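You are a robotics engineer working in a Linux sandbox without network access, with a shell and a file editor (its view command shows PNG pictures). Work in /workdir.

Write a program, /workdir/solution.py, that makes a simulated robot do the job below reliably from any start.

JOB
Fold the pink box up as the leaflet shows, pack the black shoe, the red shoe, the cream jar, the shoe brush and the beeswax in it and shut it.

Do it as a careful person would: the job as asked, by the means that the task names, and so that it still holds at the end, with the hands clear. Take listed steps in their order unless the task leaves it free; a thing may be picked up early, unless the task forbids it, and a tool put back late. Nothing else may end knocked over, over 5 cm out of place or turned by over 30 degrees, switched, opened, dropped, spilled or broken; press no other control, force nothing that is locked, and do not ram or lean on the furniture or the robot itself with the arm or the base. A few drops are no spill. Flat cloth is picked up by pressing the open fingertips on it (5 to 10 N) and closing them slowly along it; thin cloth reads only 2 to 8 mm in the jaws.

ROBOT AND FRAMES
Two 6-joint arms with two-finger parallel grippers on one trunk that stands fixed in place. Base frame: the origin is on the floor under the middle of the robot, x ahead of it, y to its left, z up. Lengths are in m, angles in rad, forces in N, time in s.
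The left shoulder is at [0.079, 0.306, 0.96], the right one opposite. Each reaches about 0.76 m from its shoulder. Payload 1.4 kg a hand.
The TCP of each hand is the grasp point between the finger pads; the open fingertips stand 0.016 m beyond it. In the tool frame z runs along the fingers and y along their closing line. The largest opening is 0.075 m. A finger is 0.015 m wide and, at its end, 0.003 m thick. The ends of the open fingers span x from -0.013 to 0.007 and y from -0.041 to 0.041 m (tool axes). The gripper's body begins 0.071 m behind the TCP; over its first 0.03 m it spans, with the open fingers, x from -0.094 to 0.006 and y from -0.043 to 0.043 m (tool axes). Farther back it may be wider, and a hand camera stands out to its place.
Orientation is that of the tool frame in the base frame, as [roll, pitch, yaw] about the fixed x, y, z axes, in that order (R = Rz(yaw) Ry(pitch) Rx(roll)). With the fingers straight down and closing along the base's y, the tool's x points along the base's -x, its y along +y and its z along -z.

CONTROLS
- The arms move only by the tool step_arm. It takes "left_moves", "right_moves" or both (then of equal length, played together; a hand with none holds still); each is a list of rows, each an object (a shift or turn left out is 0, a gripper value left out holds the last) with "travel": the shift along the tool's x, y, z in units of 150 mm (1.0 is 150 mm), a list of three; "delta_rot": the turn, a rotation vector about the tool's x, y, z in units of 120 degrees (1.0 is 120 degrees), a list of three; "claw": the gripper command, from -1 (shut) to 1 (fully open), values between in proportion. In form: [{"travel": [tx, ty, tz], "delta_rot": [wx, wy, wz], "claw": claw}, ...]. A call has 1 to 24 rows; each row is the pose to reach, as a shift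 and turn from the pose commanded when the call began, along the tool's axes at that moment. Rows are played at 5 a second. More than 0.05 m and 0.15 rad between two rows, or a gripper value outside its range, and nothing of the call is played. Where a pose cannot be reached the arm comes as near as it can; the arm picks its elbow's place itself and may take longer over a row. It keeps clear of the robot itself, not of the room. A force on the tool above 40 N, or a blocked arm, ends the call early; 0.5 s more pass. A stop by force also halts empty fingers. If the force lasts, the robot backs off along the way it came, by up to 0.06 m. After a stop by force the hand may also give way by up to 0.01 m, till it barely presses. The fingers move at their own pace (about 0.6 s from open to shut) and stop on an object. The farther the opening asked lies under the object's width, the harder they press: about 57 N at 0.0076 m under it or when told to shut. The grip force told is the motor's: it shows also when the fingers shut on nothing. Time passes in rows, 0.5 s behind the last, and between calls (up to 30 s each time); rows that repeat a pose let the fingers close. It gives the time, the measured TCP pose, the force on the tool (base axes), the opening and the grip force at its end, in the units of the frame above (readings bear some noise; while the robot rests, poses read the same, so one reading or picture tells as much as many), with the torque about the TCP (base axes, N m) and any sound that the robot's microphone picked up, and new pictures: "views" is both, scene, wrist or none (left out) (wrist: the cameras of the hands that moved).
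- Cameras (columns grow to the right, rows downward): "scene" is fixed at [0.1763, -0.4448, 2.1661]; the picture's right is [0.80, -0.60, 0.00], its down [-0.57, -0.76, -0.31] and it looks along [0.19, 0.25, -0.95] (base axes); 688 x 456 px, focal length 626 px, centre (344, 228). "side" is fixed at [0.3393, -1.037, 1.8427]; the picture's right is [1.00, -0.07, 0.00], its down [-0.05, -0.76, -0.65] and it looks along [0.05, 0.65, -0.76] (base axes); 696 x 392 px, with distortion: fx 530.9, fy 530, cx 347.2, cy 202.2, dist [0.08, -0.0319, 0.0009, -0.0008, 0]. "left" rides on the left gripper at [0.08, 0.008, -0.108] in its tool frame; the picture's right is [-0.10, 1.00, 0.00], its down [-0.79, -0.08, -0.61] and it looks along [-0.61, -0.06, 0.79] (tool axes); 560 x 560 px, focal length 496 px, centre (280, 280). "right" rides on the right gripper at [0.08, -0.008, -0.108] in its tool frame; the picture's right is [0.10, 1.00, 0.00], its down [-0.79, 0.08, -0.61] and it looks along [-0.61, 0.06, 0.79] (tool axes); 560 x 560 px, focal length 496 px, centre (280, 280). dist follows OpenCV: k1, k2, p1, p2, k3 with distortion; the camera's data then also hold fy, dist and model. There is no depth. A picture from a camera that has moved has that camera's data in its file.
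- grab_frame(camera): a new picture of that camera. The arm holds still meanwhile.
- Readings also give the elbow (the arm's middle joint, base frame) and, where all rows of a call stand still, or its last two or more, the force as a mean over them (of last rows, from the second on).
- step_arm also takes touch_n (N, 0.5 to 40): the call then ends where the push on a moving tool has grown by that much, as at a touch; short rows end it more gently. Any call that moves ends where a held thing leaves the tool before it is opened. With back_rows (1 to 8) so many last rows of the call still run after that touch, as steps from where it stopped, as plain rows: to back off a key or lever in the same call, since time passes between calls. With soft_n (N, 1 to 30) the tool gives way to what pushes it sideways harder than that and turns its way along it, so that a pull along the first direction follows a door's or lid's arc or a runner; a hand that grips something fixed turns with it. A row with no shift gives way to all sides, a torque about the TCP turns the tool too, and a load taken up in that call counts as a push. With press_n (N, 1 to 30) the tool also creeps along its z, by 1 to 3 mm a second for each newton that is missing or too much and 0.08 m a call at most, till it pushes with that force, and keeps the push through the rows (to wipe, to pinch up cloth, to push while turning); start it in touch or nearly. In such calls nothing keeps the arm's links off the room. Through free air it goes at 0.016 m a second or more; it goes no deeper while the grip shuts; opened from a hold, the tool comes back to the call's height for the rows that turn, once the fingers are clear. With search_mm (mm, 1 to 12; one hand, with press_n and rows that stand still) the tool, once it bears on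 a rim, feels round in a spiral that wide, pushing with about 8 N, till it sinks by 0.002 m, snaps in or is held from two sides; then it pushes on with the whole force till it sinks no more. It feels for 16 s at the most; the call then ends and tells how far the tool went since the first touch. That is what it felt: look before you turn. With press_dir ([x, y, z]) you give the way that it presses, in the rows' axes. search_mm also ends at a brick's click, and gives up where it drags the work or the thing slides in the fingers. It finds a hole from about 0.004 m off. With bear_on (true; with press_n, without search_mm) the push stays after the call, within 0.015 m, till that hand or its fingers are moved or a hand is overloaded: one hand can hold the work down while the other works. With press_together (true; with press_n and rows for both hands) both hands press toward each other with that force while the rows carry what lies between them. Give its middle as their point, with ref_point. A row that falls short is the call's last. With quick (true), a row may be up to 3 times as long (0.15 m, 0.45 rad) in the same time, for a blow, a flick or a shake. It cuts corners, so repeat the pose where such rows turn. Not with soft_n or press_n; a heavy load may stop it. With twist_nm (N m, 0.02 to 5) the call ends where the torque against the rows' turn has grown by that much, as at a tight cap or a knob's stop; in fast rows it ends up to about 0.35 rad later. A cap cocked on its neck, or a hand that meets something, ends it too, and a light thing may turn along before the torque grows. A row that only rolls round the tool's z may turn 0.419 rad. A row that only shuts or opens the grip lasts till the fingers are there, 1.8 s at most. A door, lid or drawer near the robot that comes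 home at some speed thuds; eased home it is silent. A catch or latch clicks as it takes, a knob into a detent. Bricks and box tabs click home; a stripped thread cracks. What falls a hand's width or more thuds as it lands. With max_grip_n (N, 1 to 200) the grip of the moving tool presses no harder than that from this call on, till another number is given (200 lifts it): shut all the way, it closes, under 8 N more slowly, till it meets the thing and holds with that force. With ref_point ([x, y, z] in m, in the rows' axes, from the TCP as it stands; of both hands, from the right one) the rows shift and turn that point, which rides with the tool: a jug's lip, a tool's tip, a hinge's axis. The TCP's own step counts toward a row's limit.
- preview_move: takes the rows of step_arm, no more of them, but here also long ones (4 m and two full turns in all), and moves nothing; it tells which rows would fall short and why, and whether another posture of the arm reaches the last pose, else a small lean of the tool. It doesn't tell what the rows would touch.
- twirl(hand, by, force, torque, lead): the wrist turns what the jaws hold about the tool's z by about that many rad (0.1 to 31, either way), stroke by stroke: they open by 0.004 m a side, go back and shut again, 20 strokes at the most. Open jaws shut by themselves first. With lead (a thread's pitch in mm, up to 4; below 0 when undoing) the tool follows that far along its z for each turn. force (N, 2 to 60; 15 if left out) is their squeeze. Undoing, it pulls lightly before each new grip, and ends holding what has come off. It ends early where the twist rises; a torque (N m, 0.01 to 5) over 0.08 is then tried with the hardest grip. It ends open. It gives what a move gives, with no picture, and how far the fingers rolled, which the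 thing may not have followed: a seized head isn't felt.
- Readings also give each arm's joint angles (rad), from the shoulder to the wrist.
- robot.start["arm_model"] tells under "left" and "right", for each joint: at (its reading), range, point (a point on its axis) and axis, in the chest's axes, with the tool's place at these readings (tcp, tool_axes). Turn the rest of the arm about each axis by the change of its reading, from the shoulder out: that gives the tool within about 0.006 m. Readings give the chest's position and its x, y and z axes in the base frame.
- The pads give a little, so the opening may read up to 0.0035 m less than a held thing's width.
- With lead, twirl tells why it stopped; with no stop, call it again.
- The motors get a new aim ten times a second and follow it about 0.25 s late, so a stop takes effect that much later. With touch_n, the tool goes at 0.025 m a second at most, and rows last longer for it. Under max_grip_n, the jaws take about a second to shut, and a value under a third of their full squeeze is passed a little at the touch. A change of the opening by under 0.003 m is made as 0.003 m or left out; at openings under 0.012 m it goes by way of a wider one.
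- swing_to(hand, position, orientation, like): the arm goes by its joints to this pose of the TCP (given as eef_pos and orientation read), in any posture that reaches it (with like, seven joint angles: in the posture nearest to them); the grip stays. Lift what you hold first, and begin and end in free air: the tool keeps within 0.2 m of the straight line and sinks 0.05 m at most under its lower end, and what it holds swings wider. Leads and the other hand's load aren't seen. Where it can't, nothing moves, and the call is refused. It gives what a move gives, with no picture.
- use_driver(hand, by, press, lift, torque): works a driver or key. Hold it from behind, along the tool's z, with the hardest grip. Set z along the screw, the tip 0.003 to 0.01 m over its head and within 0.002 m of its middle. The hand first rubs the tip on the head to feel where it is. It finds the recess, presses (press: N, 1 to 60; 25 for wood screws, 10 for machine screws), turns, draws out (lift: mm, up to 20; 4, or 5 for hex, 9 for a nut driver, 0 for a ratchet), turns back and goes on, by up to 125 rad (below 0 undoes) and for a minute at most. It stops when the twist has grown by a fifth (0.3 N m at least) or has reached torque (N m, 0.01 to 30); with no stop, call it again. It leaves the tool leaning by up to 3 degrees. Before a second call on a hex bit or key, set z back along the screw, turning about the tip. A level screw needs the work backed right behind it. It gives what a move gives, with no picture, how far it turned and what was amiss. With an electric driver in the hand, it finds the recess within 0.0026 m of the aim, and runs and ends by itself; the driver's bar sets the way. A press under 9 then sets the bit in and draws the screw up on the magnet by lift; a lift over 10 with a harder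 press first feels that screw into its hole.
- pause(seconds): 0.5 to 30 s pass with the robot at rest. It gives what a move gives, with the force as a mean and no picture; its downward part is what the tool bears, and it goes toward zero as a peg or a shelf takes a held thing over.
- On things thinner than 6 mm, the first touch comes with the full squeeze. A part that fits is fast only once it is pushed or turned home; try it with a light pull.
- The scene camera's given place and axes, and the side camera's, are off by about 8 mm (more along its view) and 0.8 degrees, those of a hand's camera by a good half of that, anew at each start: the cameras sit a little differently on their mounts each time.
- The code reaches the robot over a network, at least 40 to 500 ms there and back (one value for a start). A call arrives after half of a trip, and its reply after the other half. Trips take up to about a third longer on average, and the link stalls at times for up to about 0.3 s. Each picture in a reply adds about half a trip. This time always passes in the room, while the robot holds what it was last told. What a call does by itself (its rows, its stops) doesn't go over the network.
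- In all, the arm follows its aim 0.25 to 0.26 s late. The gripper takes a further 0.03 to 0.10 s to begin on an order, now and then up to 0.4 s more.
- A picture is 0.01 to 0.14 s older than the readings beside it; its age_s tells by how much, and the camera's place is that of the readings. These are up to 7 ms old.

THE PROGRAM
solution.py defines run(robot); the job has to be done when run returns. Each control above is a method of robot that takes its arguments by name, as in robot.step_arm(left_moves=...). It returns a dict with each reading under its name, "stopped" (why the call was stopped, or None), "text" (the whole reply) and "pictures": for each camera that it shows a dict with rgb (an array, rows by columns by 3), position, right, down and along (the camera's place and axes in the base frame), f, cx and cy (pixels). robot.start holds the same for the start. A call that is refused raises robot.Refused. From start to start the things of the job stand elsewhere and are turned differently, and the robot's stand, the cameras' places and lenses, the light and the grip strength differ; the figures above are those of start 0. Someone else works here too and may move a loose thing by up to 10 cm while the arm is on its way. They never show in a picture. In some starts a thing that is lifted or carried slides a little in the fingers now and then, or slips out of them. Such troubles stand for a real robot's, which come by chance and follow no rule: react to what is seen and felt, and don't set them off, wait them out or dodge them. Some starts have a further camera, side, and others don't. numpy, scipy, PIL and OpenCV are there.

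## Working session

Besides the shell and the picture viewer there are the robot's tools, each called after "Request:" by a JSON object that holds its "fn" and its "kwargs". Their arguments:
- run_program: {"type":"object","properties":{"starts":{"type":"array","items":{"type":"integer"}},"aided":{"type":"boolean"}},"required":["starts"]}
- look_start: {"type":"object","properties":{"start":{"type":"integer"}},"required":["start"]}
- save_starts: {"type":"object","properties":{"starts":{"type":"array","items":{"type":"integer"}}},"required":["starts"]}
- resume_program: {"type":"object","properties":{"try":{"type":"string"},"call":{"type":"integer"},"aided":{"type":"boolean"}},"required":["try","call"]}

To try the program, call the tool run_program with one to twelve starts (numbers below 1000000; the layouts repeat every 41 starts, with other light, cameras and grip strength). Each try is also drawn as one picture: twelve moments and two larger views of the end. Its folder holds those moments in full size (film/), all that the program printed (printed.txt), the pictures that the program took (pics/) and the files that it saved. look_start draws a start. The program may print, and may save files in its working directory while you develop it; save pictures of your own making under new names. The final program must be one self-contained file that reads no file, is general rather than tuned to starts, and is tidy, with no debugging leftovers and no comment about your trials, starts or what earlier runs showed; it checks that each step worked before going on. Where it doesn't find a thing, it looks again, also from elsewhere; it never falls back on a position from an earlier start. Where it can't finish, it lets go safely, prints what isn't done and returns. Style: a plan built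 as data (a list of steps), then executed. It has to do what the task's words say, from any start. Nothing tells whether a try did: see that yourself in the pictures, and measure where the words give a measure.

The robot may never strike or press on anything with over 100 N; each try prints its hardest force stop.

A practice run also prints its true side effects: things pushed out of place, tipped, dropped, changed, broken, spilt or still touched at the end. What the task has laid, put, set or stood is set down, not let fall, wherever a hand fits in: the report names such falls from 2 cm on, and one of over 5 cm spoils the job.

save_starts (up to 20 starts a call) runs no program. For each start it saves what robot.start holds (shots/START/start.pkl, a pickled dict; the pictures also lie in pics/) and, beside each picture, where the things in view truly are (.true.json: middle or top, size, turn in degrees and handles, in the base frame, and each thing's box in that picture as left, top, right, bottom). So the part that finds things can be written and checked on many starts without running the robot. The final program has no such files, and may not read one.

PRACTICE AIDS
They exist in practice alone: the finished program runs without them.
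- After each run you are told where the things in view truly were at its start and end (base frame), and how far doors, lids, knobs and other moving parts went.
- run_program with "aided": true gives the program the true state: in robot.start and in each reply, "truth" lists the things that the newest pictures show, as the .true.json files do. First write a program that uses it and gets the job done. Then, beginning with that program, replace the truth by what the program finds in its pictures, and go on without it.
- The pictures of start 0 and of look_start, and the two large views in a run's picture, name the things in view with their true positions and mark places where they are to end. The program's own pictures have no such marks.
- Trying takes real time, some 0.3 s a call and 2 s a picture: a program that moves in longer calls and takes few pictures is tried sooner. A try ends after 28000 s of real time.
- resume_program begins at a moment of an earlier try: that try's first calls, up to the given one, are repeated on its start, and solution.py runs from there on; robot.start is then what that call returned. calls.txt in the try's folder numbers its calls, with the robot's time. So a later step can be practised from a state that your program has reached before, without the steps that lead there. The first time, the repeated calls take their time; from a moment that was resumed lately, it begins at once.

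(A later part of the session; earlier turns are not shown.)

```bash
cd /workdir && for s in 22 4 13; do echo "### $s"; W=220 ./sb.sh 104 $s "cannot follow" 5 0; done; echo "### 22";  W=220 ./sb.sh 104 22 "was stopped" 5 0; echo "### 21"; W=220 ./sb.sh 104 21 "not between" 6 0;  echo "### 7"; W=220 ./sb.sh 104 7 "did not come down" 6 0
```

```text
### 22
 134 14 tip [40.1 7.3] P [-11.1 0. 2. ] g75 SL14
 135 18 tip [-6. 15.4] P [-3.3 -0.6 -0.6] g75 SL3
 145 anch tip [40.8 -1.6] P [-7.8 -0.2 -1.9] g75 SL3
 146 up tip [-18.3 29.3] P [-0. 0.3 1.1] g75 SL3
 !! 147 right hand out of reach, approached as far as the arm can: row 2 (row 2: the arm would meet the other arm; short by 0.003 m and 0.087 rad)
Setback: an arm cannot follow its way
### 4
 look red shoe 0.68 [ 3. 1. -180.] 50
 survey [ 321.5 -145. -170.7] | 319 -143 z742 yaw-171 t0 missing [] sho[ 3 -1] bee[3 1] cre[4 1] bla[3 3] red[1 2]
== leg [ 321.5 -145. -170.7] [ 300. 120. -121.9] 25 of 31 [(array([-100., -140.]), 0), (array([ 85., 252.]), 0)]
 check ('left', 'right') True [0.8 0.2]
 !! 110 left hand out of reach, approached as far as the arm can: row 2 (row 2: the arm would meet the robot's body; short by 0.008 m and 0.035 rad)
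Setback: an arm cannot follow its way
### 13
 check ['right', 'left'] True [0.9 0.4]
 320 hold miss [-2.2 -0.4 -2. ] P [ 0.5 0.2 -7.3] g75 BR-11
 check ['left', 'right'] True [1.5 0.4]
 323 clamped miss [-0.7 -0.3 -1. ] P [-0.1 -0.1 0.4] g2 BR-10
 !! 325 left hand out of reach, approached as far as the arm can: row 2 (row 2: the arm would meet the other arm; short by 0.002 m and 0.07 rad)
Setback: an arm cannot follow its way
### 22
 99 anch tip [41.4 -0.7] P [-10.9 0.8 -1.8] g75 
 100 10 tip [40.5 4.3] P [-10.8 0.3 2. ] g75 SR6
 101 14 tip [40.2 7.3] P [-10.6 0.3 2.6] g75 SR10
 102 18 tip [39.5 10.3] P [-10.7 0.3 3.1] g75 SR14
 !! 103 stopped in row 1 (left hand): the arm was blocked (hand on something outside); the commanded pose is now the measured one
Setback: a move was stopped (stopped in row 1 (left hand): the arm was blocked (hand on something outside); the commanded pose is now the measured one)
### 21
 survey [424. -75.5 76.1] SR94 BW40 LID2 | 428 -79 z741 yaw75 t0 missing [] red[-3 0] sho[3 3] bee[5 1] cre[6 1] bla[3 3]
== DO right wing score 13 at [424. -75.5 76.1] Grip l{pitch40, sense1, ahead0} Pinch r{}
 check ['right', 'left'] True [4.9 0.2]
 455 hold miss [-0.4 -0.5 -0.2] P [-0.2 -0.1 0.3] g8 BW40
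 check ['left', 'right'] True [9.8 1. ]
 458 clamped miss [-0.6 1.6 2.1] P [ 0.7 -3.2 -1.5] g0 
Setback: the right wing is not between the jaws
### 7
 539 gripped miss [-0.3 0.8 -1. ] P [-0.4 -0. 1. ] g26 WL87 WR87 FLAP68
 look shoe brush 0.75 [-5. -1. -2.9] 44
 547 down miss [-0.2 1.2 9.5] P [ 1. 0.3 -4.5] g26 BW31 WL87
 look shoe brush 0.74 [-3. 4. -5.7] 44
 553 down miss [ 0.5 -1.2 5.7] P [ 0.4 -0.6 -4.6] g26 WL87 WR87 FLAP68
 look shoe brush 0.90 [4. 0. 6.] 61
Setback: the shoe brush did not come down to its place
```

```bash
cd /workdir && grep -n -B6 -m1 "cannot be made out" runs/104_start3/log.txt | cut -c1-150; cat > q1.py <<'E'
from vdev import *
I=[]
for run,st,call in ((104,7,665),(104,3,718),(104,4,727),(104,7,743)):
    import os
    fs=sorted(glob.glob(f'runs/{run:03d}_start{st}/view_*.pkl')); f=[x for x in fs if int(x[-8:-4])>=call and pickle.load(open(x,'rb'))['camera']=='scene'][0]
    v,W,d=saved_view(f); print(f,W.state[:3])
    import copy
    W2=copy.deepcopy(W)
    try: find_box(W2,v)
    except Stuck as e: print(e)
    o=overlay(v,W2,4); c=v.pixels(apply(inverse(W.camera(v)),W.box()[:3,3]))*4
    I.append(cv2.getRectSubPix(o,(640,640),tuple(map(float,c))))
mont(I,2)
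E
python3 q1.py
```

```text
415-  check ['right'] True [0.7 0.1]
416-  709 hold miss [1.1 0.7 2.5] P [ 0.1  0.2 -0.6] g8 SL88 SR88 FL90 FR90 BL88 FW90 WT79 IW101 BW32
417-    see 719 scene 0.53
418-    see 719 scene 0.50
419-    see 719 scene 0.54
420-    see 719 scene 0.50
421:Setback: the box cannot be made out
runs/104_start7/view_0665.pkl [390. -75. 150.]
the box cannot be made out
runs/104_start3/view_0719.pkl [350. -15.   0.]
the box cannot be made out
runs/104_start4/view_0731.pkl [ 331.2   18.1 -179.2]
runs/104_start7/view_0747.pkl [391.9 -70.4 149.8]
```

View /workdir/v/a.png

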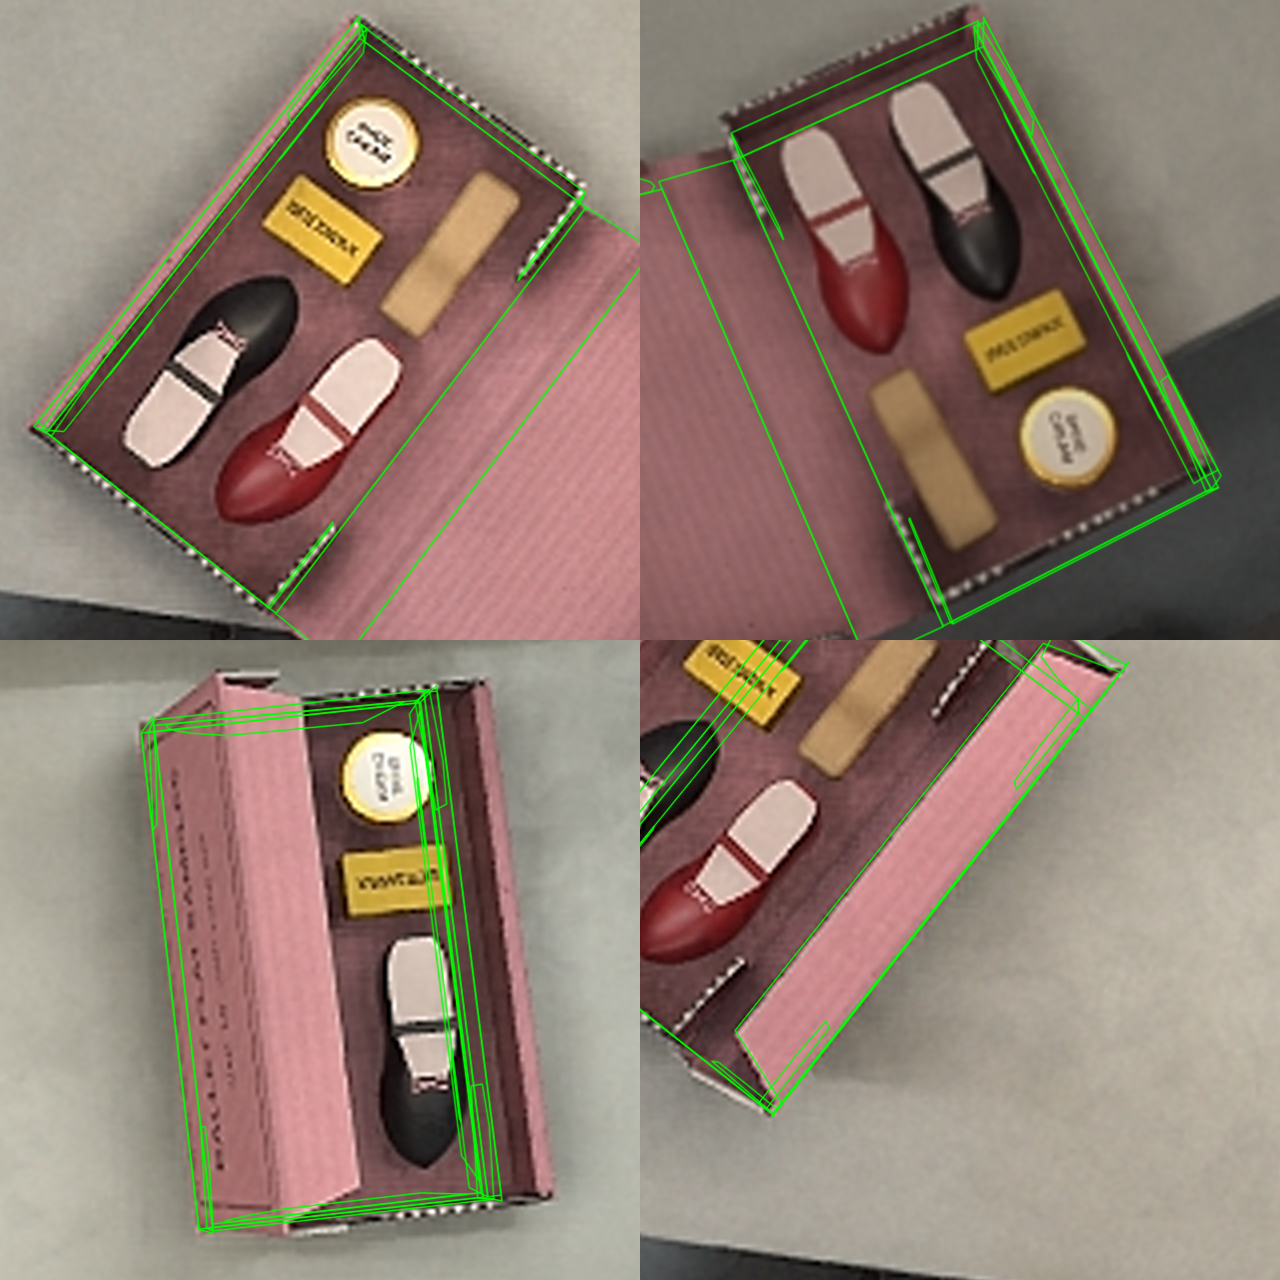

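```bash
cd /workdir && cat > stats.py <<'E'
# python3 stats.py RUN... : attempts and setbacks per kind of step
import sys,glob,re,collections
S=collections.defaultdict(lambda:[0,0]); M=collections.Counter(); key=sys.argv[1]
for r in sys.argv[2:]:
  for f in glob.glob(f'/workdir/runs/{int(r):03d}_*/log.txt'):
    cur=None
    for l in open(f):
        if l.startswith('== DO'):
            m=re.search(r'\] (\w+) [lr](\{.*?\})',l); cur=m[1]+' '+re.sub(r'left |right ','',l[6:l.index(' score')])*(m[1]=='Grip')
            if key!='-': cur=(cur+' '+' '.join(re.findall(r'pitch-?\d+',m[2]))) if key in cur else 'x'
            S[cur][0]+=1
        elif l.startswith('== leg'): cur='slide' if 'array' in l else 'carry'; S[cur][0]+=1
        elif l.startswith('== aside'): cur='aside'; S[cur][0]+=1
        elif l.startswith('Setback') and cur: S[cur][1]+=1; M[cur+': '+re.sub(r'left |right |\(.*','',l[9:].strip())]+=1; cur=None
print('; '.join('%s %d/%d'%(k,v[1],v[0]) for k,v in sorted(S.items())))
if key=='-':
  for k,v in sorted(M.items()): print(v,k)
E
python3 stats.py SideStroke 95 96 97 98 99 100 101 102 103 104; python3 stats.py - 104; grep -h "clamped\|squeezed\| over " runs/104_*/log.txt | sed -E 's/.*(clamped|over|squeezed).* (g[0-9]+|[0-9.]+)( .*|$)/\1 \2/' | awk '{print $1,$2}' | sort | uniq -c | tr '\n' ';'; grep -h "squeezed" runs/104_*/log.txt | tr '\n' ' '
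```

```text
SideStroke  pitch-10 0/1; SideStroke  pitch-20 0/1; SideStroke  pitch0 6/18; SideStroke  pitch10 6/20; SideStroke  pitch20 4/33; aside 19/124; carry 52/262; slide 4/122; x 134/491
Clamp  0/16; Grasp  3/44; Grip back ear 1/15; Grip front ear 6/21; Grip lid flap 0/7; Grip wing 2/16; LidStroke  0/7; Roll  0/7; SideStroke  5/21; Sweep  31/33; aside 1/45; carry 19/89; slide 1/29
1 Grasp : a move was stopped 
1 Grasp : the cream jar is not where it was
1 Grasp : the shoe brush did not come down to its place
1 Grip back ear: an arm cannot follow its way
6 Grip front ear: the front ear is not between the jaws
1 Grip wing: the box is not where it was
1 Grip wing: the wing is not between the jaws
1 SideStroke : a move was stopped 
2 SideStroke : an arm cannot follow its way
2 SideStroke : the side slipped off the finger
24 Sweep : the fingers did not hook over the lid's rim
1 Sweep : the hand did not get hold of the box
5 Sweep : the lid did not stay folded
1 Sweep : the lid's flap would not go in
1 aside: the black shoe is not between the jaws
3 carry: the box cannot be made out
1 carry: the box is not where it was
15 carry: the hand did not get hold of the box
1 slide: an arm cannot follow its way
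      7 == STAGE;      1 Not done:;     24 Setback: the;      7 clamped g0;     56 clamped g2;      2 clamped g3;      2 clamped g4;      2 clamped g5;      1 clamped g6;      1 clamped g8;      3 clamped g9;      1 over g0;     64 over g2;      1 over g3;      2 squeezed 1.8;      2 squeezed 1.9;      3 squeezed 2.0;      1 squeezed 2.1;      1 squeezed 3.1;  squeezed 2.0   squeezed 1.8   squeezed 1.8   squeezed 2.0   squeezed 2.0   squeezed 2.1   squeezed 1.9   squeezed 1.9   squeezed 3.1 
```

```bash
cd /workdir
python3 - <<'E'
from ed import *
sub('c_arm.py','if self.gap() > 3.3:','if self.gap() > 2.6:')
sub('g_fold.py','''        cell.call("pause", seconds=7)
''','''        expect(arm.squeeze(), f"the {name} slipped from the jaws")
        cell.call("pause", seconds=7)
''')
between('i_move.py','def best_carry(','def carry(','''def best_pinch(cell, boxes, ways):
    best = (1, -np.inf, None)
    for arm in cell.arms.values():
        rooms = dict(zip(ways.ways, ways.room))
        for count, box in enumerate(boxes, 1):
            rooms = {way: min(room, rooms[way]) for way, room, _ in ways.open_to(arm, box, cell.fixtures) if way in rooms and room > 5}
            if not rooms:
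                break
            way = max(rooms, key=lambda way: rooms[way] - way.cost)
            best = max(best, (count, rooms[way] - way.cost, way.given(arm, boxes[0])), key=lambda option: option[:2])
    return best[0], best[2]


def best_carry(cell, boxes):
    """How far through a row of poses a pinch can take the box, and that pinch. The latched front wall is the best handle."""
    angles = cell.world.angles()
    sides = [f"{end} side" for end in ENDS if angles[f"{end} side"] > 75]
    points = np.r_[surface(angles, sides + FRONT), cell.contents()]
    if angles["inner wall"] > 80:
        count, pinch = best_pinch(cell, boxes, Ways(front_pinches(-95, -50, 0, 50, 95), points))
        if count >= min(len(boxes), 3):
            return count, pinch
    walls = [crease_frame(angles, name) @ ry(4) @ shift(y=y, z=30 if cell.packed else 23) @ rz(90) for name in sides for y in (-35, 0, 35)]
    return best_pinch(cell, boxes, Ways(pinches(walls, CARD), points))


''')
between('j_shut.py','def tuck_flap(','def shut_lid(','''def tuck_flap(cell, sweep, horn):
    """The lid would spring open if it were let go, so it stays under the fingers till its flap is in and holds it."""
    for _ in range(4):
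        with contextlib.suppress(Stuck, cell.robot.Refused):
            travel(horn.arm, horn.outline()[0])
            cell.world.set_angle("lid", 90 - sweep.feel_lid()[0], 3)
            with contextlib.suppress(Stuck):
                check_box(cell, [horn.arm.hand], sweep, horn)
            print("  lid felt", sweep.feel_lid(), believed(cell.world), truebox())  #D
            if steer_flap_in(cell, sweep, horn):
                park(cell, horn.arm.hand)
                if press_home(sweep):
                    return sweep.arm.move(Pose(shift(z=50) @ sweep.arm.goal.tool), step=8)
        sweep.arm.astray = horn.arm.astray = 0.0
        sweep.arm.move(sweep.on_lid(25, 45, -1.5, 3), step=4)
    raise Stuck("the lid's flap would not go in")


''')
s=open('/workdir/src/j_shut.py').read()
s=s[:s.index('def shut_lid(')]+'''def shut_lid(cell, _, sweep, pinch, *later):
    world, before, horn = cell.world, cell.world.box(), later[-1]
    take_places(cell, sweep, pinch)
    horn.follow(before, world.box())
    try:
        lower_lid(cell, sweep, pinch)
        tuck_flap(cell, sweep, horn)
        for crease, angle in (("back wall", 88), ("lid", 93), ("lid flap", 86)):
            world.set_angle(crease, angle, 1.5)
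        park(cell)
        view = cell.look("scene")
        find_box(world, view)
        print("  lid covers %.2f" % world.card_share(view, "lid"))  #D
        expect(world.card_share(view, "lid") > 0.85, "the lid has come open again")
    except (Stuck, cell.robot.Refused):
        world.set_angle("back wall", 50, 12)
        world.set_angle("lid", 0.6 * world.angle("lid"), 20)
        raise


'''
open('/workdir/src/j_shut.py','w').write(s)
sub('d_see.py','''    def loose_creases(self''','''    def card_share(self, view, name):
        """The share of a panel's place in the picture that shows lit card."""
        covered = np.zeros(view.pink.shape, np.uint8)
        cv2.fillConvexPoly(covered, view.hull(apply(inverse(self.camera(view)) @ self.panels()[name], SLABS[name])), 1)
        return (view.card_votes[cv2.erode(covered, np.ones((7, 7))) > 0] > 0).mean()

    def loose_creases(self''')
s=open('/workdir/dev.py').read()
s=s.replace("'g%.0f' % f.arm.gap()","'g%.1f/%.0f' % (f.arm.gap(), f.arm.reading('grasp_force'))")
open('/workdir/dev.py','w').write(s)
s=open('/workdir/dryrun.py').read()
s=s.replace("look_for = lambda","find_box = lambda *a: None\nWorld.card_share = lambda *a: 1\nlook_for = lambda")
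open('/workdir/dryrun.py','w').write(s)
E
cat > q1.py <<'E'
from vdev import *
import copy
I=[]
for run,st,call in ((104,0,794),(99,18,0),(104,4,727),(104,22,755),(104,13,750),(104,3,760),(104,21,779)):
    fs=sorted(glob.glob(f'runs/{run:03d}_start{st}/view_*.pkl')); f=[x for x in fs if int(x[-8:-4])>=call and pickle.load(open(x,'rb'))['camera']=='scene'][0 if call else -1]
    v,W,d=saved_view(f)
    for c,a in (("back wall", 88), ("lid", 93), ("lid flap", 86)): W.set_angle(c,a,1.5)
    try: find_box(W,v); r=copy.deepcopy(W).see_box(v)
    except Stuck as e: r=e
    print(f,W.state[:3],r,W.card_share(v,'lid'))
    o=overlay(v,W,2); c=v.pixels(apply(inverse(W.camera(v)),W.box()[:3,3]))*2
    I.append(cv2.getRectSubPix(o,(300,300),tuple(map(float,c))))
mont(I,4)
E
python3 q1.py; (./alldry.sh > /dev/null 2>&1 &) ; cat alldry.sh
```

```text
runs/104_start0/view_0798.pkl [397.  -84.5 150.3] 0.7988165680473372 1.0
runs/099_start18/view_0650.pkl [ 304.6   44.3 -179.4] 0.8753709198813057 1.0
runs/104_start4/view_0731.pkl [ 332.1   11.8 -178.8] 0.6565934065934066 0.8558975036322811
runs/104_start22/view_0759.pkl [345.2 -42.2 180.2] the box cannot be made out 0.8422607325718787
runs/104_start13/view_0754.pkl [363.2  -1.9   0.3] the box cannot be made out 0.7313950965502278
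runs/104_start3/view_0764.pkl [356.5 -14.9  -0.5] the box cannot be made out 0.7982585398526457
runs/104_start21/view_0783.pkl [336.4 -20.6 173.2] 0.656084656084656 0.8148335015136225
#!/bin/bash
cd /workdir; export OMP_NUM_THREADS=1
seq ${1:-0} ${2:-40} | xargs -P2 -I{} sh -c 'timeout 150 python3 dryrun.py {} || echo {} TIMEOUT' > v/alldry.txt
sort -n v/alldry.txt | sed 's/The box is folded, packed and shut./ok/' | cut -c1-150
```

View /workdir/v/a.png

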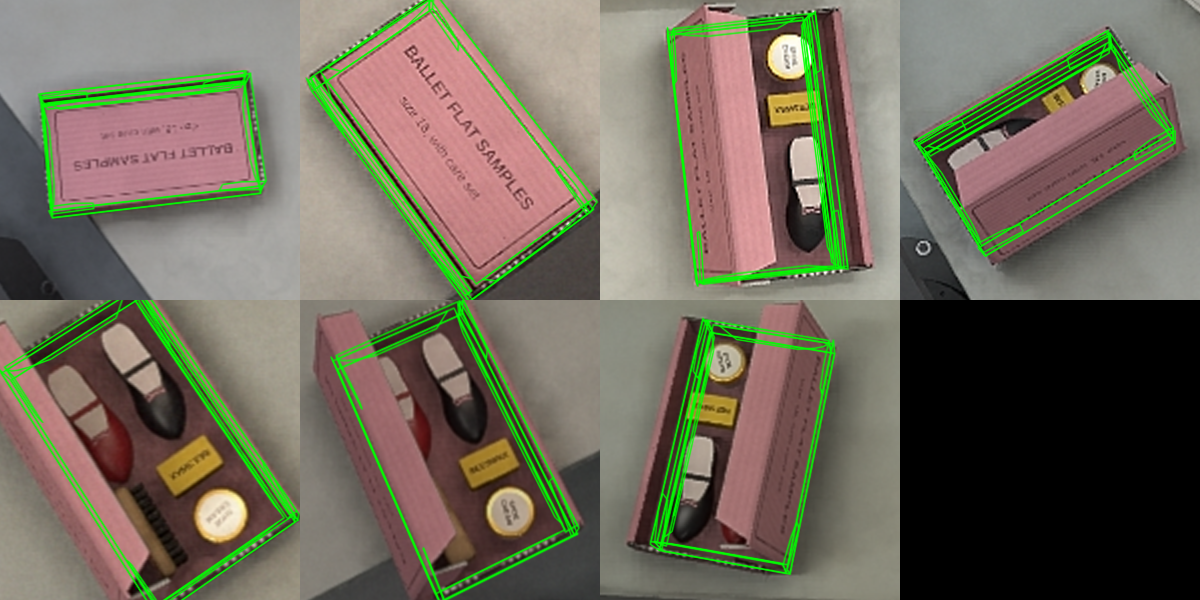

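```bash
cd /workdir && python3 - <<'E'
from ed import *
sub('j_shut.py','> 0.85, "the lid has','> 0.95, "the lid has')
E
grep -n "brush" runs/104_start13/log.txt | cut -c1-170 | head -12; python3 - <<'E'
import pickle,glob
last=None
for f in sorted(glob.glob('/workdir/runs/104_start13/view_*.pkl')):
    v=pickle.load(open(f,'rb')); t=v['truth'].get('shoe brush')
    if t and 'shoe brush' in v['seen'] and t.get('tilt')!=last: print(f[-8:-4],t['tilt'],t['centre']); last=t['tilt']
E
```

```text
104:== aside shoe brush 8 right [ 364. -292.   21.] [ 442. -454.   30.]
105:  look shoe brush 0.89 [ 0. -3.  0.] 76
106:  look shoe brush 0.88 [1. 2. 2.] 64
109:  look shoe brush 0.71 [ 4.   0.  -1.9] 58
111:  look shoe brush 0.91 [-4. -1.  2.] 67
356:== DO shoe brush score 17 at [470.4 -41.4  97.6] Grasp r{}(0, 0, 0) c0 Grasp r{}(0, 0, 0) c4
357:  look shoe brush 0.93 [13. -6.  0.] 70
358:  look shoe brush 0.89 [-9.  4.  0.] 64
366:== DO shoe brush score 17 at [470.5 -41.5  97.6] Grasp r{}(0, 0, 0) c0 Grasp r{}(0, 0, 0) c4
367:  look shoe brush 0.46 [ 6. -6. 10.] 71
368:  look shoe brush 0.45 [-3.  3.  2.] 64
371:  look shoe brush 0.43 [-12.   -1.   20.5] 57
0003 0 [0.376, -0.294, 0.753]
0611 79 [0.444, -0.434, 0.753]
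0628 90 [0.449, -0.109, 0.808]
0670 79 [0.413, -0.067, 0.756]
0804 90 [0.299, 0.033, 0.756]
```

```bash
cd /workdir && sed -n 354,376p runs/104_start13/log.txt | sed -E 's/\b(S[LR]|[FB][LR]|FW)(8[3-9]|9[012]) ?//g; s/\b(WT|IW)[0-9]+ ?//g; s/ +/ /g' | cut -c1-210; cat src/d_things.py | head -75; cat > q1.py <<'E'
from vdev import *
fs=[f for f in sorted(glob.glob('runs/104_start13/view_*.pkl')) if 594<int(f[-8:-4])<622]
I=[]
for f in fs:
    v,W,d=saved_view(f); t=d['truth']['shoe brush']; print(f[-8:-4],v.camera,t['centre'],t['yaw'],t['tilt'],'shoe brush' in d['seen'])
    if v.camera!='scene': I.append(v.raw[::-1,::-1])
mont(I,4,size=(300,300))
E
python3 q1.py
```

```text
 survey [470.4 -41.4 97.6] FR93 BW28 LID4 WL94 WR93 FLAP69 | 482 -42 z741 yaw98 t0 WL87 missing ['black shoe'] bee[-12 1] sho[-12 1] bla[-10 6] red[-11 1] cre[-8 1]
CHECKPOINT 0592 call 592 t994 cpu57
== DO shoe brush score 17 at [470.4 -41.4 97.6] Grasp r{}(0, 0, 0) c0 Grasp r{}(0, 0, 0) c4
 look shoe brush 0.93 [13. -6. 0.] 70
 look shoe brush 0.89 [-9. 4. 0.] 64
 601 astride miss [ 2. -0.5 3.5] P [ 0. -0.1 -1.5] g56 WL87
 602 gripped miss [-0.4 -0.3 -0.1] P [-0.2 0.4 0.2] g26 WL87
 !! 603 stopped in row 5 (right hand): the held thing left the tool; the commanded pose is now the measured one
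Setback: a move was stopped (stopped in row 5 (right hand): the held thing left the tool; the commanded pose is now the measured one)
 see 611 scene 0.87
 survey [470.5 -41.5 97.6] FR93 BW28 LID4 WL94 WR93 FLAP70 | 482 -42 z741 yaw98 t0 WL87 missing ['black shoe'] bee[-12 1] sho[-16 6] bla[-10 6] red[-10 1] cre[-8 1]
CHECKPOINT 0611 call 611 t1018 cpu59
== DO shoe brush score 17 at [470.5 -41.5 97.6] Grasp r{}(0, 0, 0) c0 Grasp r{}(0, 0, 0) c4
 look shoe brush 0.46 [ 6. -6. 10.] 71
 look shoe brush 0.45 [-3. 3. 2.] 64
 621 astride miss [-0.1 -1.1 2.2] P [-0.2 -0. -0.7] g56 WL87
 622 gripped miss [-2.3 -0.9 -0.7] P [-0.3 0.3 0.7] g26 WL87
 look shoe brush 0.43 [-12. -1. 20.5] 57
 629 down miss [ 0.2 1.3 -0.2] P [-0.2 -0.3 0.2] g26 BW31 WL87
 look shoe brush 0.44 [-1. 4. -7.6] 68
 see 635 scene 0.86
 survey [470.4 -41.6 97.6] FR93 BW28 LID4 WL94 WR93 FLAP70 | 482 -42 z741 yaw98 t0 WL87 missing ['black shoe'] bee[-12 1] bla[-10 6] red[-11 1] cre[-8 1] sho[-12 4]
CHECKPOINT 0635 call 635 t1050 cpu60
# ---------------------------------------------------------------- seeing the table and what stands on it

def _prism(outline, *heights):
    return [(x, y, z) for x, y in outline for z in heights]


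def _oblong(half_length, half_width):
    return [(half_length, half_width), (-half_length, half_width), (-half_length, -half_width), (half_length, -half_width)]


def _circle(radius):
    return [(radius * cos(angle), radius * sin(angle)) for angle in range(0, 360, 15)]


def _symmetric(half):
    return half + [(x, -y) for x, y in half]


# A colour is ranges of redness, yellowness and brightness, against the table's.
SHOE = (_prism([(-54, 6), (-44, 13), (20, 19), (42, 12), (56, -3), (44, -18), (24, -22), (-44, -12), (-54, -6)], 3, 12)
        + _prism(_symmetric([(-57, 3), (-45, 13), (5, 14), (32, 4)]), 27))
INSOLE = (((0.01, 0.14), (-0.09, 0.06), (0.55, 9)),
          [_prism(_symmetric([(-54, 7), (-44, 14), (-14, 15)]), 27), _prism(_symmetric([(-8, 15), (3, 12), (14, 7)]), 27)])
LABEL = (((-0.06, 0.09), (-0.1, 0.1), (0.5, 9)), [_prism(_circle(17), 30)])

# Each thing's telling colour, the part that has it, the patches on top that have another, and its symmetry in degrees.
LOOKS = {"black shoe": (((-1, 0.1), (-1, 1), (-1, 0.56)), SHOE, INSOLE, 360),
         "red shoe": (((0.26, 1), (-0.2, 0.15), (0.1, 9)), SHOE, INSOLE, 360),
         "cream jar": (((-0.1, 0.25), (0.065, 1), (0.15, 9)), _prism(_circle(22), 22, 30), LABEL, 1),
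         "shoe brush": (((0.04, 0.2), (0.08, 0.28), (0.4, 9)), _prism(_oblong(42, 13), 12, 25), (None, []), 180),
         "beeswax": (((0, 0.22), (0.27, 1), (0.15, 9)), _prism(_oblong(25, 15), 0, 22), (None, []), 180)}
SURE = {"black shoe": 0.42, "red shoe": 0.4, "cream jar": 0.36, "shoe brush": 0.6, "beeswax": 0.6}     # matches good enough
LIKELY = {name: 0.7 * match for name, match in SURE.items()}                                        # where a thing is expected

# The leaflet leans back; three of its drawings tell its place (up its face, and to the left).
LEAFLET_FACE = ry(-58)
LEAFLET_DRAWINGS = np.array([[(44, 200), (81, 149), (67, 109), (20, 159)], [(43, 80), (86, 21), (69, -26), (13, 33)],
                             [(78, -106), (78, -145), (12, -145), (12, -106)]])
LEAFLET = np.r_[apply(LEAFLET_FACE, grid(np.linspace(0, 297, 16), np.linspace(-212, 212, 22), [0])),
                grid(range(20, 161, 20), (-212, 212), [0])]


def from_above(view, world, image, xs, ys, height=0.0):
    """An image resampled on a level plane over the table, its rows along x."""
    points = np.stack(np.meshgrid(xs, ys, [TABLE + height], indexing="ij"), -1)[:, :, 0]
    pixels = view.pixels(apply(inverse(world.camera(view)), points)).astype(np.float32)
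    return cv2.remap(image, pixels[..., 0], pixels[..., 1], cv2.INTER_LINEAR)


def match_thing(view, world, name, centre, reach, yaws, grain, floor):
    """The best match (0 to 1) of a thing's look round a place, and the thing's pose there."""
    colour, body, (patch_colour, patches), _ = LOOKS[name]
    half, height = int((THINGS[name][0] / 2 + 28) / grain), floor + THINGS[name][2] - 3
    steps = np.arange(-half - reach // grain, half + reach // grain + 1) * grain
    in_view, coloured, pale = (from_above(view, world, image, centre[0] + steps, centre[1] + steps, height)
                               for image in (view.unhidden, view.votes(colour), view.votes(patch_colour or colour)))
    eye = world.camera(view)[:3, 3] - (*centre, TABLE)

    def drawn(points, yaw):
        rays = apply(shift(z=floor) @ rz(yaw), points) - eye
        spots = (eye + rays * (height - eye[2]) / rays[:, 2:])[:, 1::-1] / grain + half
        hull = cv2.convexHull(np.round(16 * spots).astype(np.int32))
        return cv2.fillConvexPoly(np.zeros((2 * half + 1,) * 2, np.uint8), hull, 1, shift=4)

    def share(votes, part):
        """The share of a part that has the votes, of as much of it as is in view; under half of it is too little."""
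        part = (part / part.sum()).astype(np.float32)
        seen = 1 if in_view.all() else np.maximum(cv2.matchTemplate(in_view, part, cv2.TM_CCORR), 0.5)
        return cv2.matchTemplate(votes, part, cv2.TM_CCORR) / seen / 2 + 0.5

    best = (0.0, None)
    for yaw in yaws if (coloured > 0).sum() * grain ** 2 > 100 else ():
        inside, patch = drawn(body, yaw), sum(drawn(patch, yaw) for patch in patches)
        around = (cv2.distanceTransform(1 - inside, cv2.DIST_L2, 3) < 9 / grain) > inside
        scores = share(coloured, inside > patch) * share(-coloured, around) ** 2 * (share(pale, patch) if patches else 1)
0598 right [0.448, -0.453, 0.753] -58.0 0 True
0611 scene [0.444, -0.434, 0.753] -49.0 79 True
0613 right [0.444, -0.434, 0.753] -49.0 79 True
0617 right [0.444, -0.434, 0.753] -49.0 79 True
```

View /workdir/v/a.png

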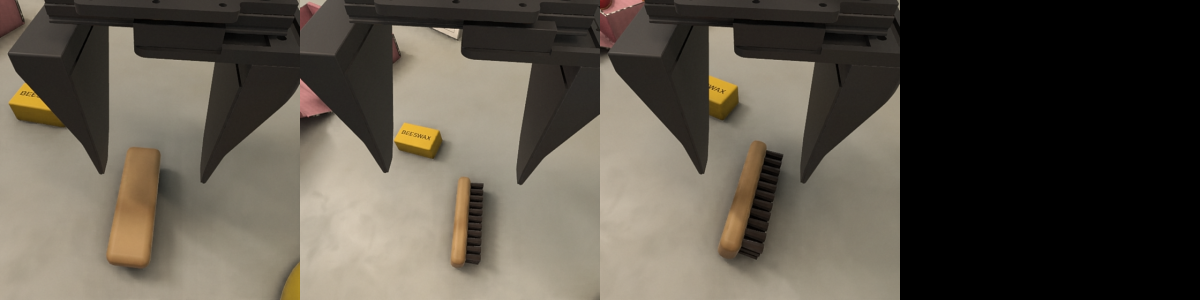

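```bash
cd /workdir && sleep 200; cat v/alldry.txt | sed 's/The box is folded, packed and shut./ok/' | cut -c1-100; ./mk.sh empty.py
```

```text
1 ok | calls 428 cpu 14 legs 7 aside 1 setbacks 0 long 0 scores 20 18 14 14 22 18 20 16 13 22 13 14 
0 ok | calls 448 cpu 15 legs 9 aside 4 setbacks 0 long 0 scores 21 15 14 14 22 20 19 16 17 22 13 13 
2 ok | calls 472 cpu 15 legs 10 aside 3 setbacks 0 long 0 scores 20 17 14 14 22 22 19 17 14 22 13 14
3 ok | calls 500 cpu 21 legs 12 aside 10 setbacks 0 long 0 scores 22 22 14 14 22 22 20 17 13 20 13 1
4 ok | calls 484 cpu 15 legs 11 aside 3 setbacks 0 long 0 scores 19 16 14 14 22 18 20 22 13 20 13 14
5 ok | calls 487 cpu 15 legs 12 aside 3 setbacks 0 long 0 scores 17 16 14 14 22 22 19 17 14 22 13 14
6 ok | calls 478 cpu 20 legs 10 aside 8 setbacks 0 long 0 scores 20 14 12 14 22 22 20 17 13 22 13 14
7 ok | calls 455 cpu 17 legs 9 aside 5 setbacks 0 long 0 scores 20 17 14 14 22 22 19 17 14 22 13 14 
8 ok | calls 467 cpu 17 legs 11 aside 2 setbacks 0 long 0 scores 21 17 14 14 22 19 19 16 13 22 13 14
9 ok | calls 470 cpu 27 legs 11 aside 2 setbacks 1 long 0 scores 20 15 14 14 22 19 22 16 13 22 13 13
10 ok | calls 474 cpu 17 legs 11 aside 6 setbacks 0 long 0 scores 18 16 14 14 22 22 19 17 14 22 13 1
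11 ok | calls 475 cpu 17 legs 11 aside 5 setbacks 0 long 0 scores 21 15 14 14 22 20 19 16 18 22 13 1
12 ok | calls 446 cpu 15 legs 8 aside 2 setbacks 0 long 0 scores 20 14 12 14 22 22 19 16 13 22 13 14
14 ok | calls 419 cpu 12 legs 6 aside 1 setbacks 0 long 0 scores 17 20 14 11 19 15 22 19 18 22 13 13
13 ok | calls 482 cpu 15 legs 10 aside 8 setbacks 0 long 0 scores 22 22 14 14 22 22 19 16 18 22 13 1
15 ok | calls 459 cpu 17 legs 9 aside 5 setbacks 0 long 0 scores 22 20 14 14 22 19 22 17 14 22 13 14
16 ok | calls 450 cpu 17 legs 10 aside 2 setbacks 0 long 0 scores 17 17 14 14 22 22 19 17 14 22 13 1
18 ok | calls 436 cpu 13 legs 7 aside 6 setbacks 0 long 0 scores 13 14 12 14 22 22 22 17 14 22 13 13
17 ok | calls 481 cpu 14 legs 13 aside 2 setbacks 0 long 0 scores 21 14 17 14 19 15 18 22 18 22 13 1
19 ok | calls 449 cpu 15 legs 9 aside 4 setbacks 0 long 0 scores 20 17 14 14 22 19 19 16 13 22 13 14
20 ok | calls 464 cpu 16 legs 12 aside 2 setbacks 0 long 0 scores 20 17 14 14 22 22 19 17 14 22 13 1
21 ok | calls 483 cpu 15 legs 8 aside 8 setbacks 0 long 0 scores 17 21 14 11 22 22 19 16 13 22 13 11
22 ok | calls 449 cpu 17 legs 9 aside 6 setbacks 0 long 0 scores 22 17 14 14 18 20 20 16 13 22 13 14
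24 ok | calls 458 cpu 19 legs 8 aside 5 setbacks 0 long 0 scores 17 14 12 14 22 22 17 16 13 22 13 14
23 ok | calls 477 cpu 22 legs 10 aside 12 setbacks 0 long 0 scores 20 14 11 14 22 22 20 17 13 20 13 
```

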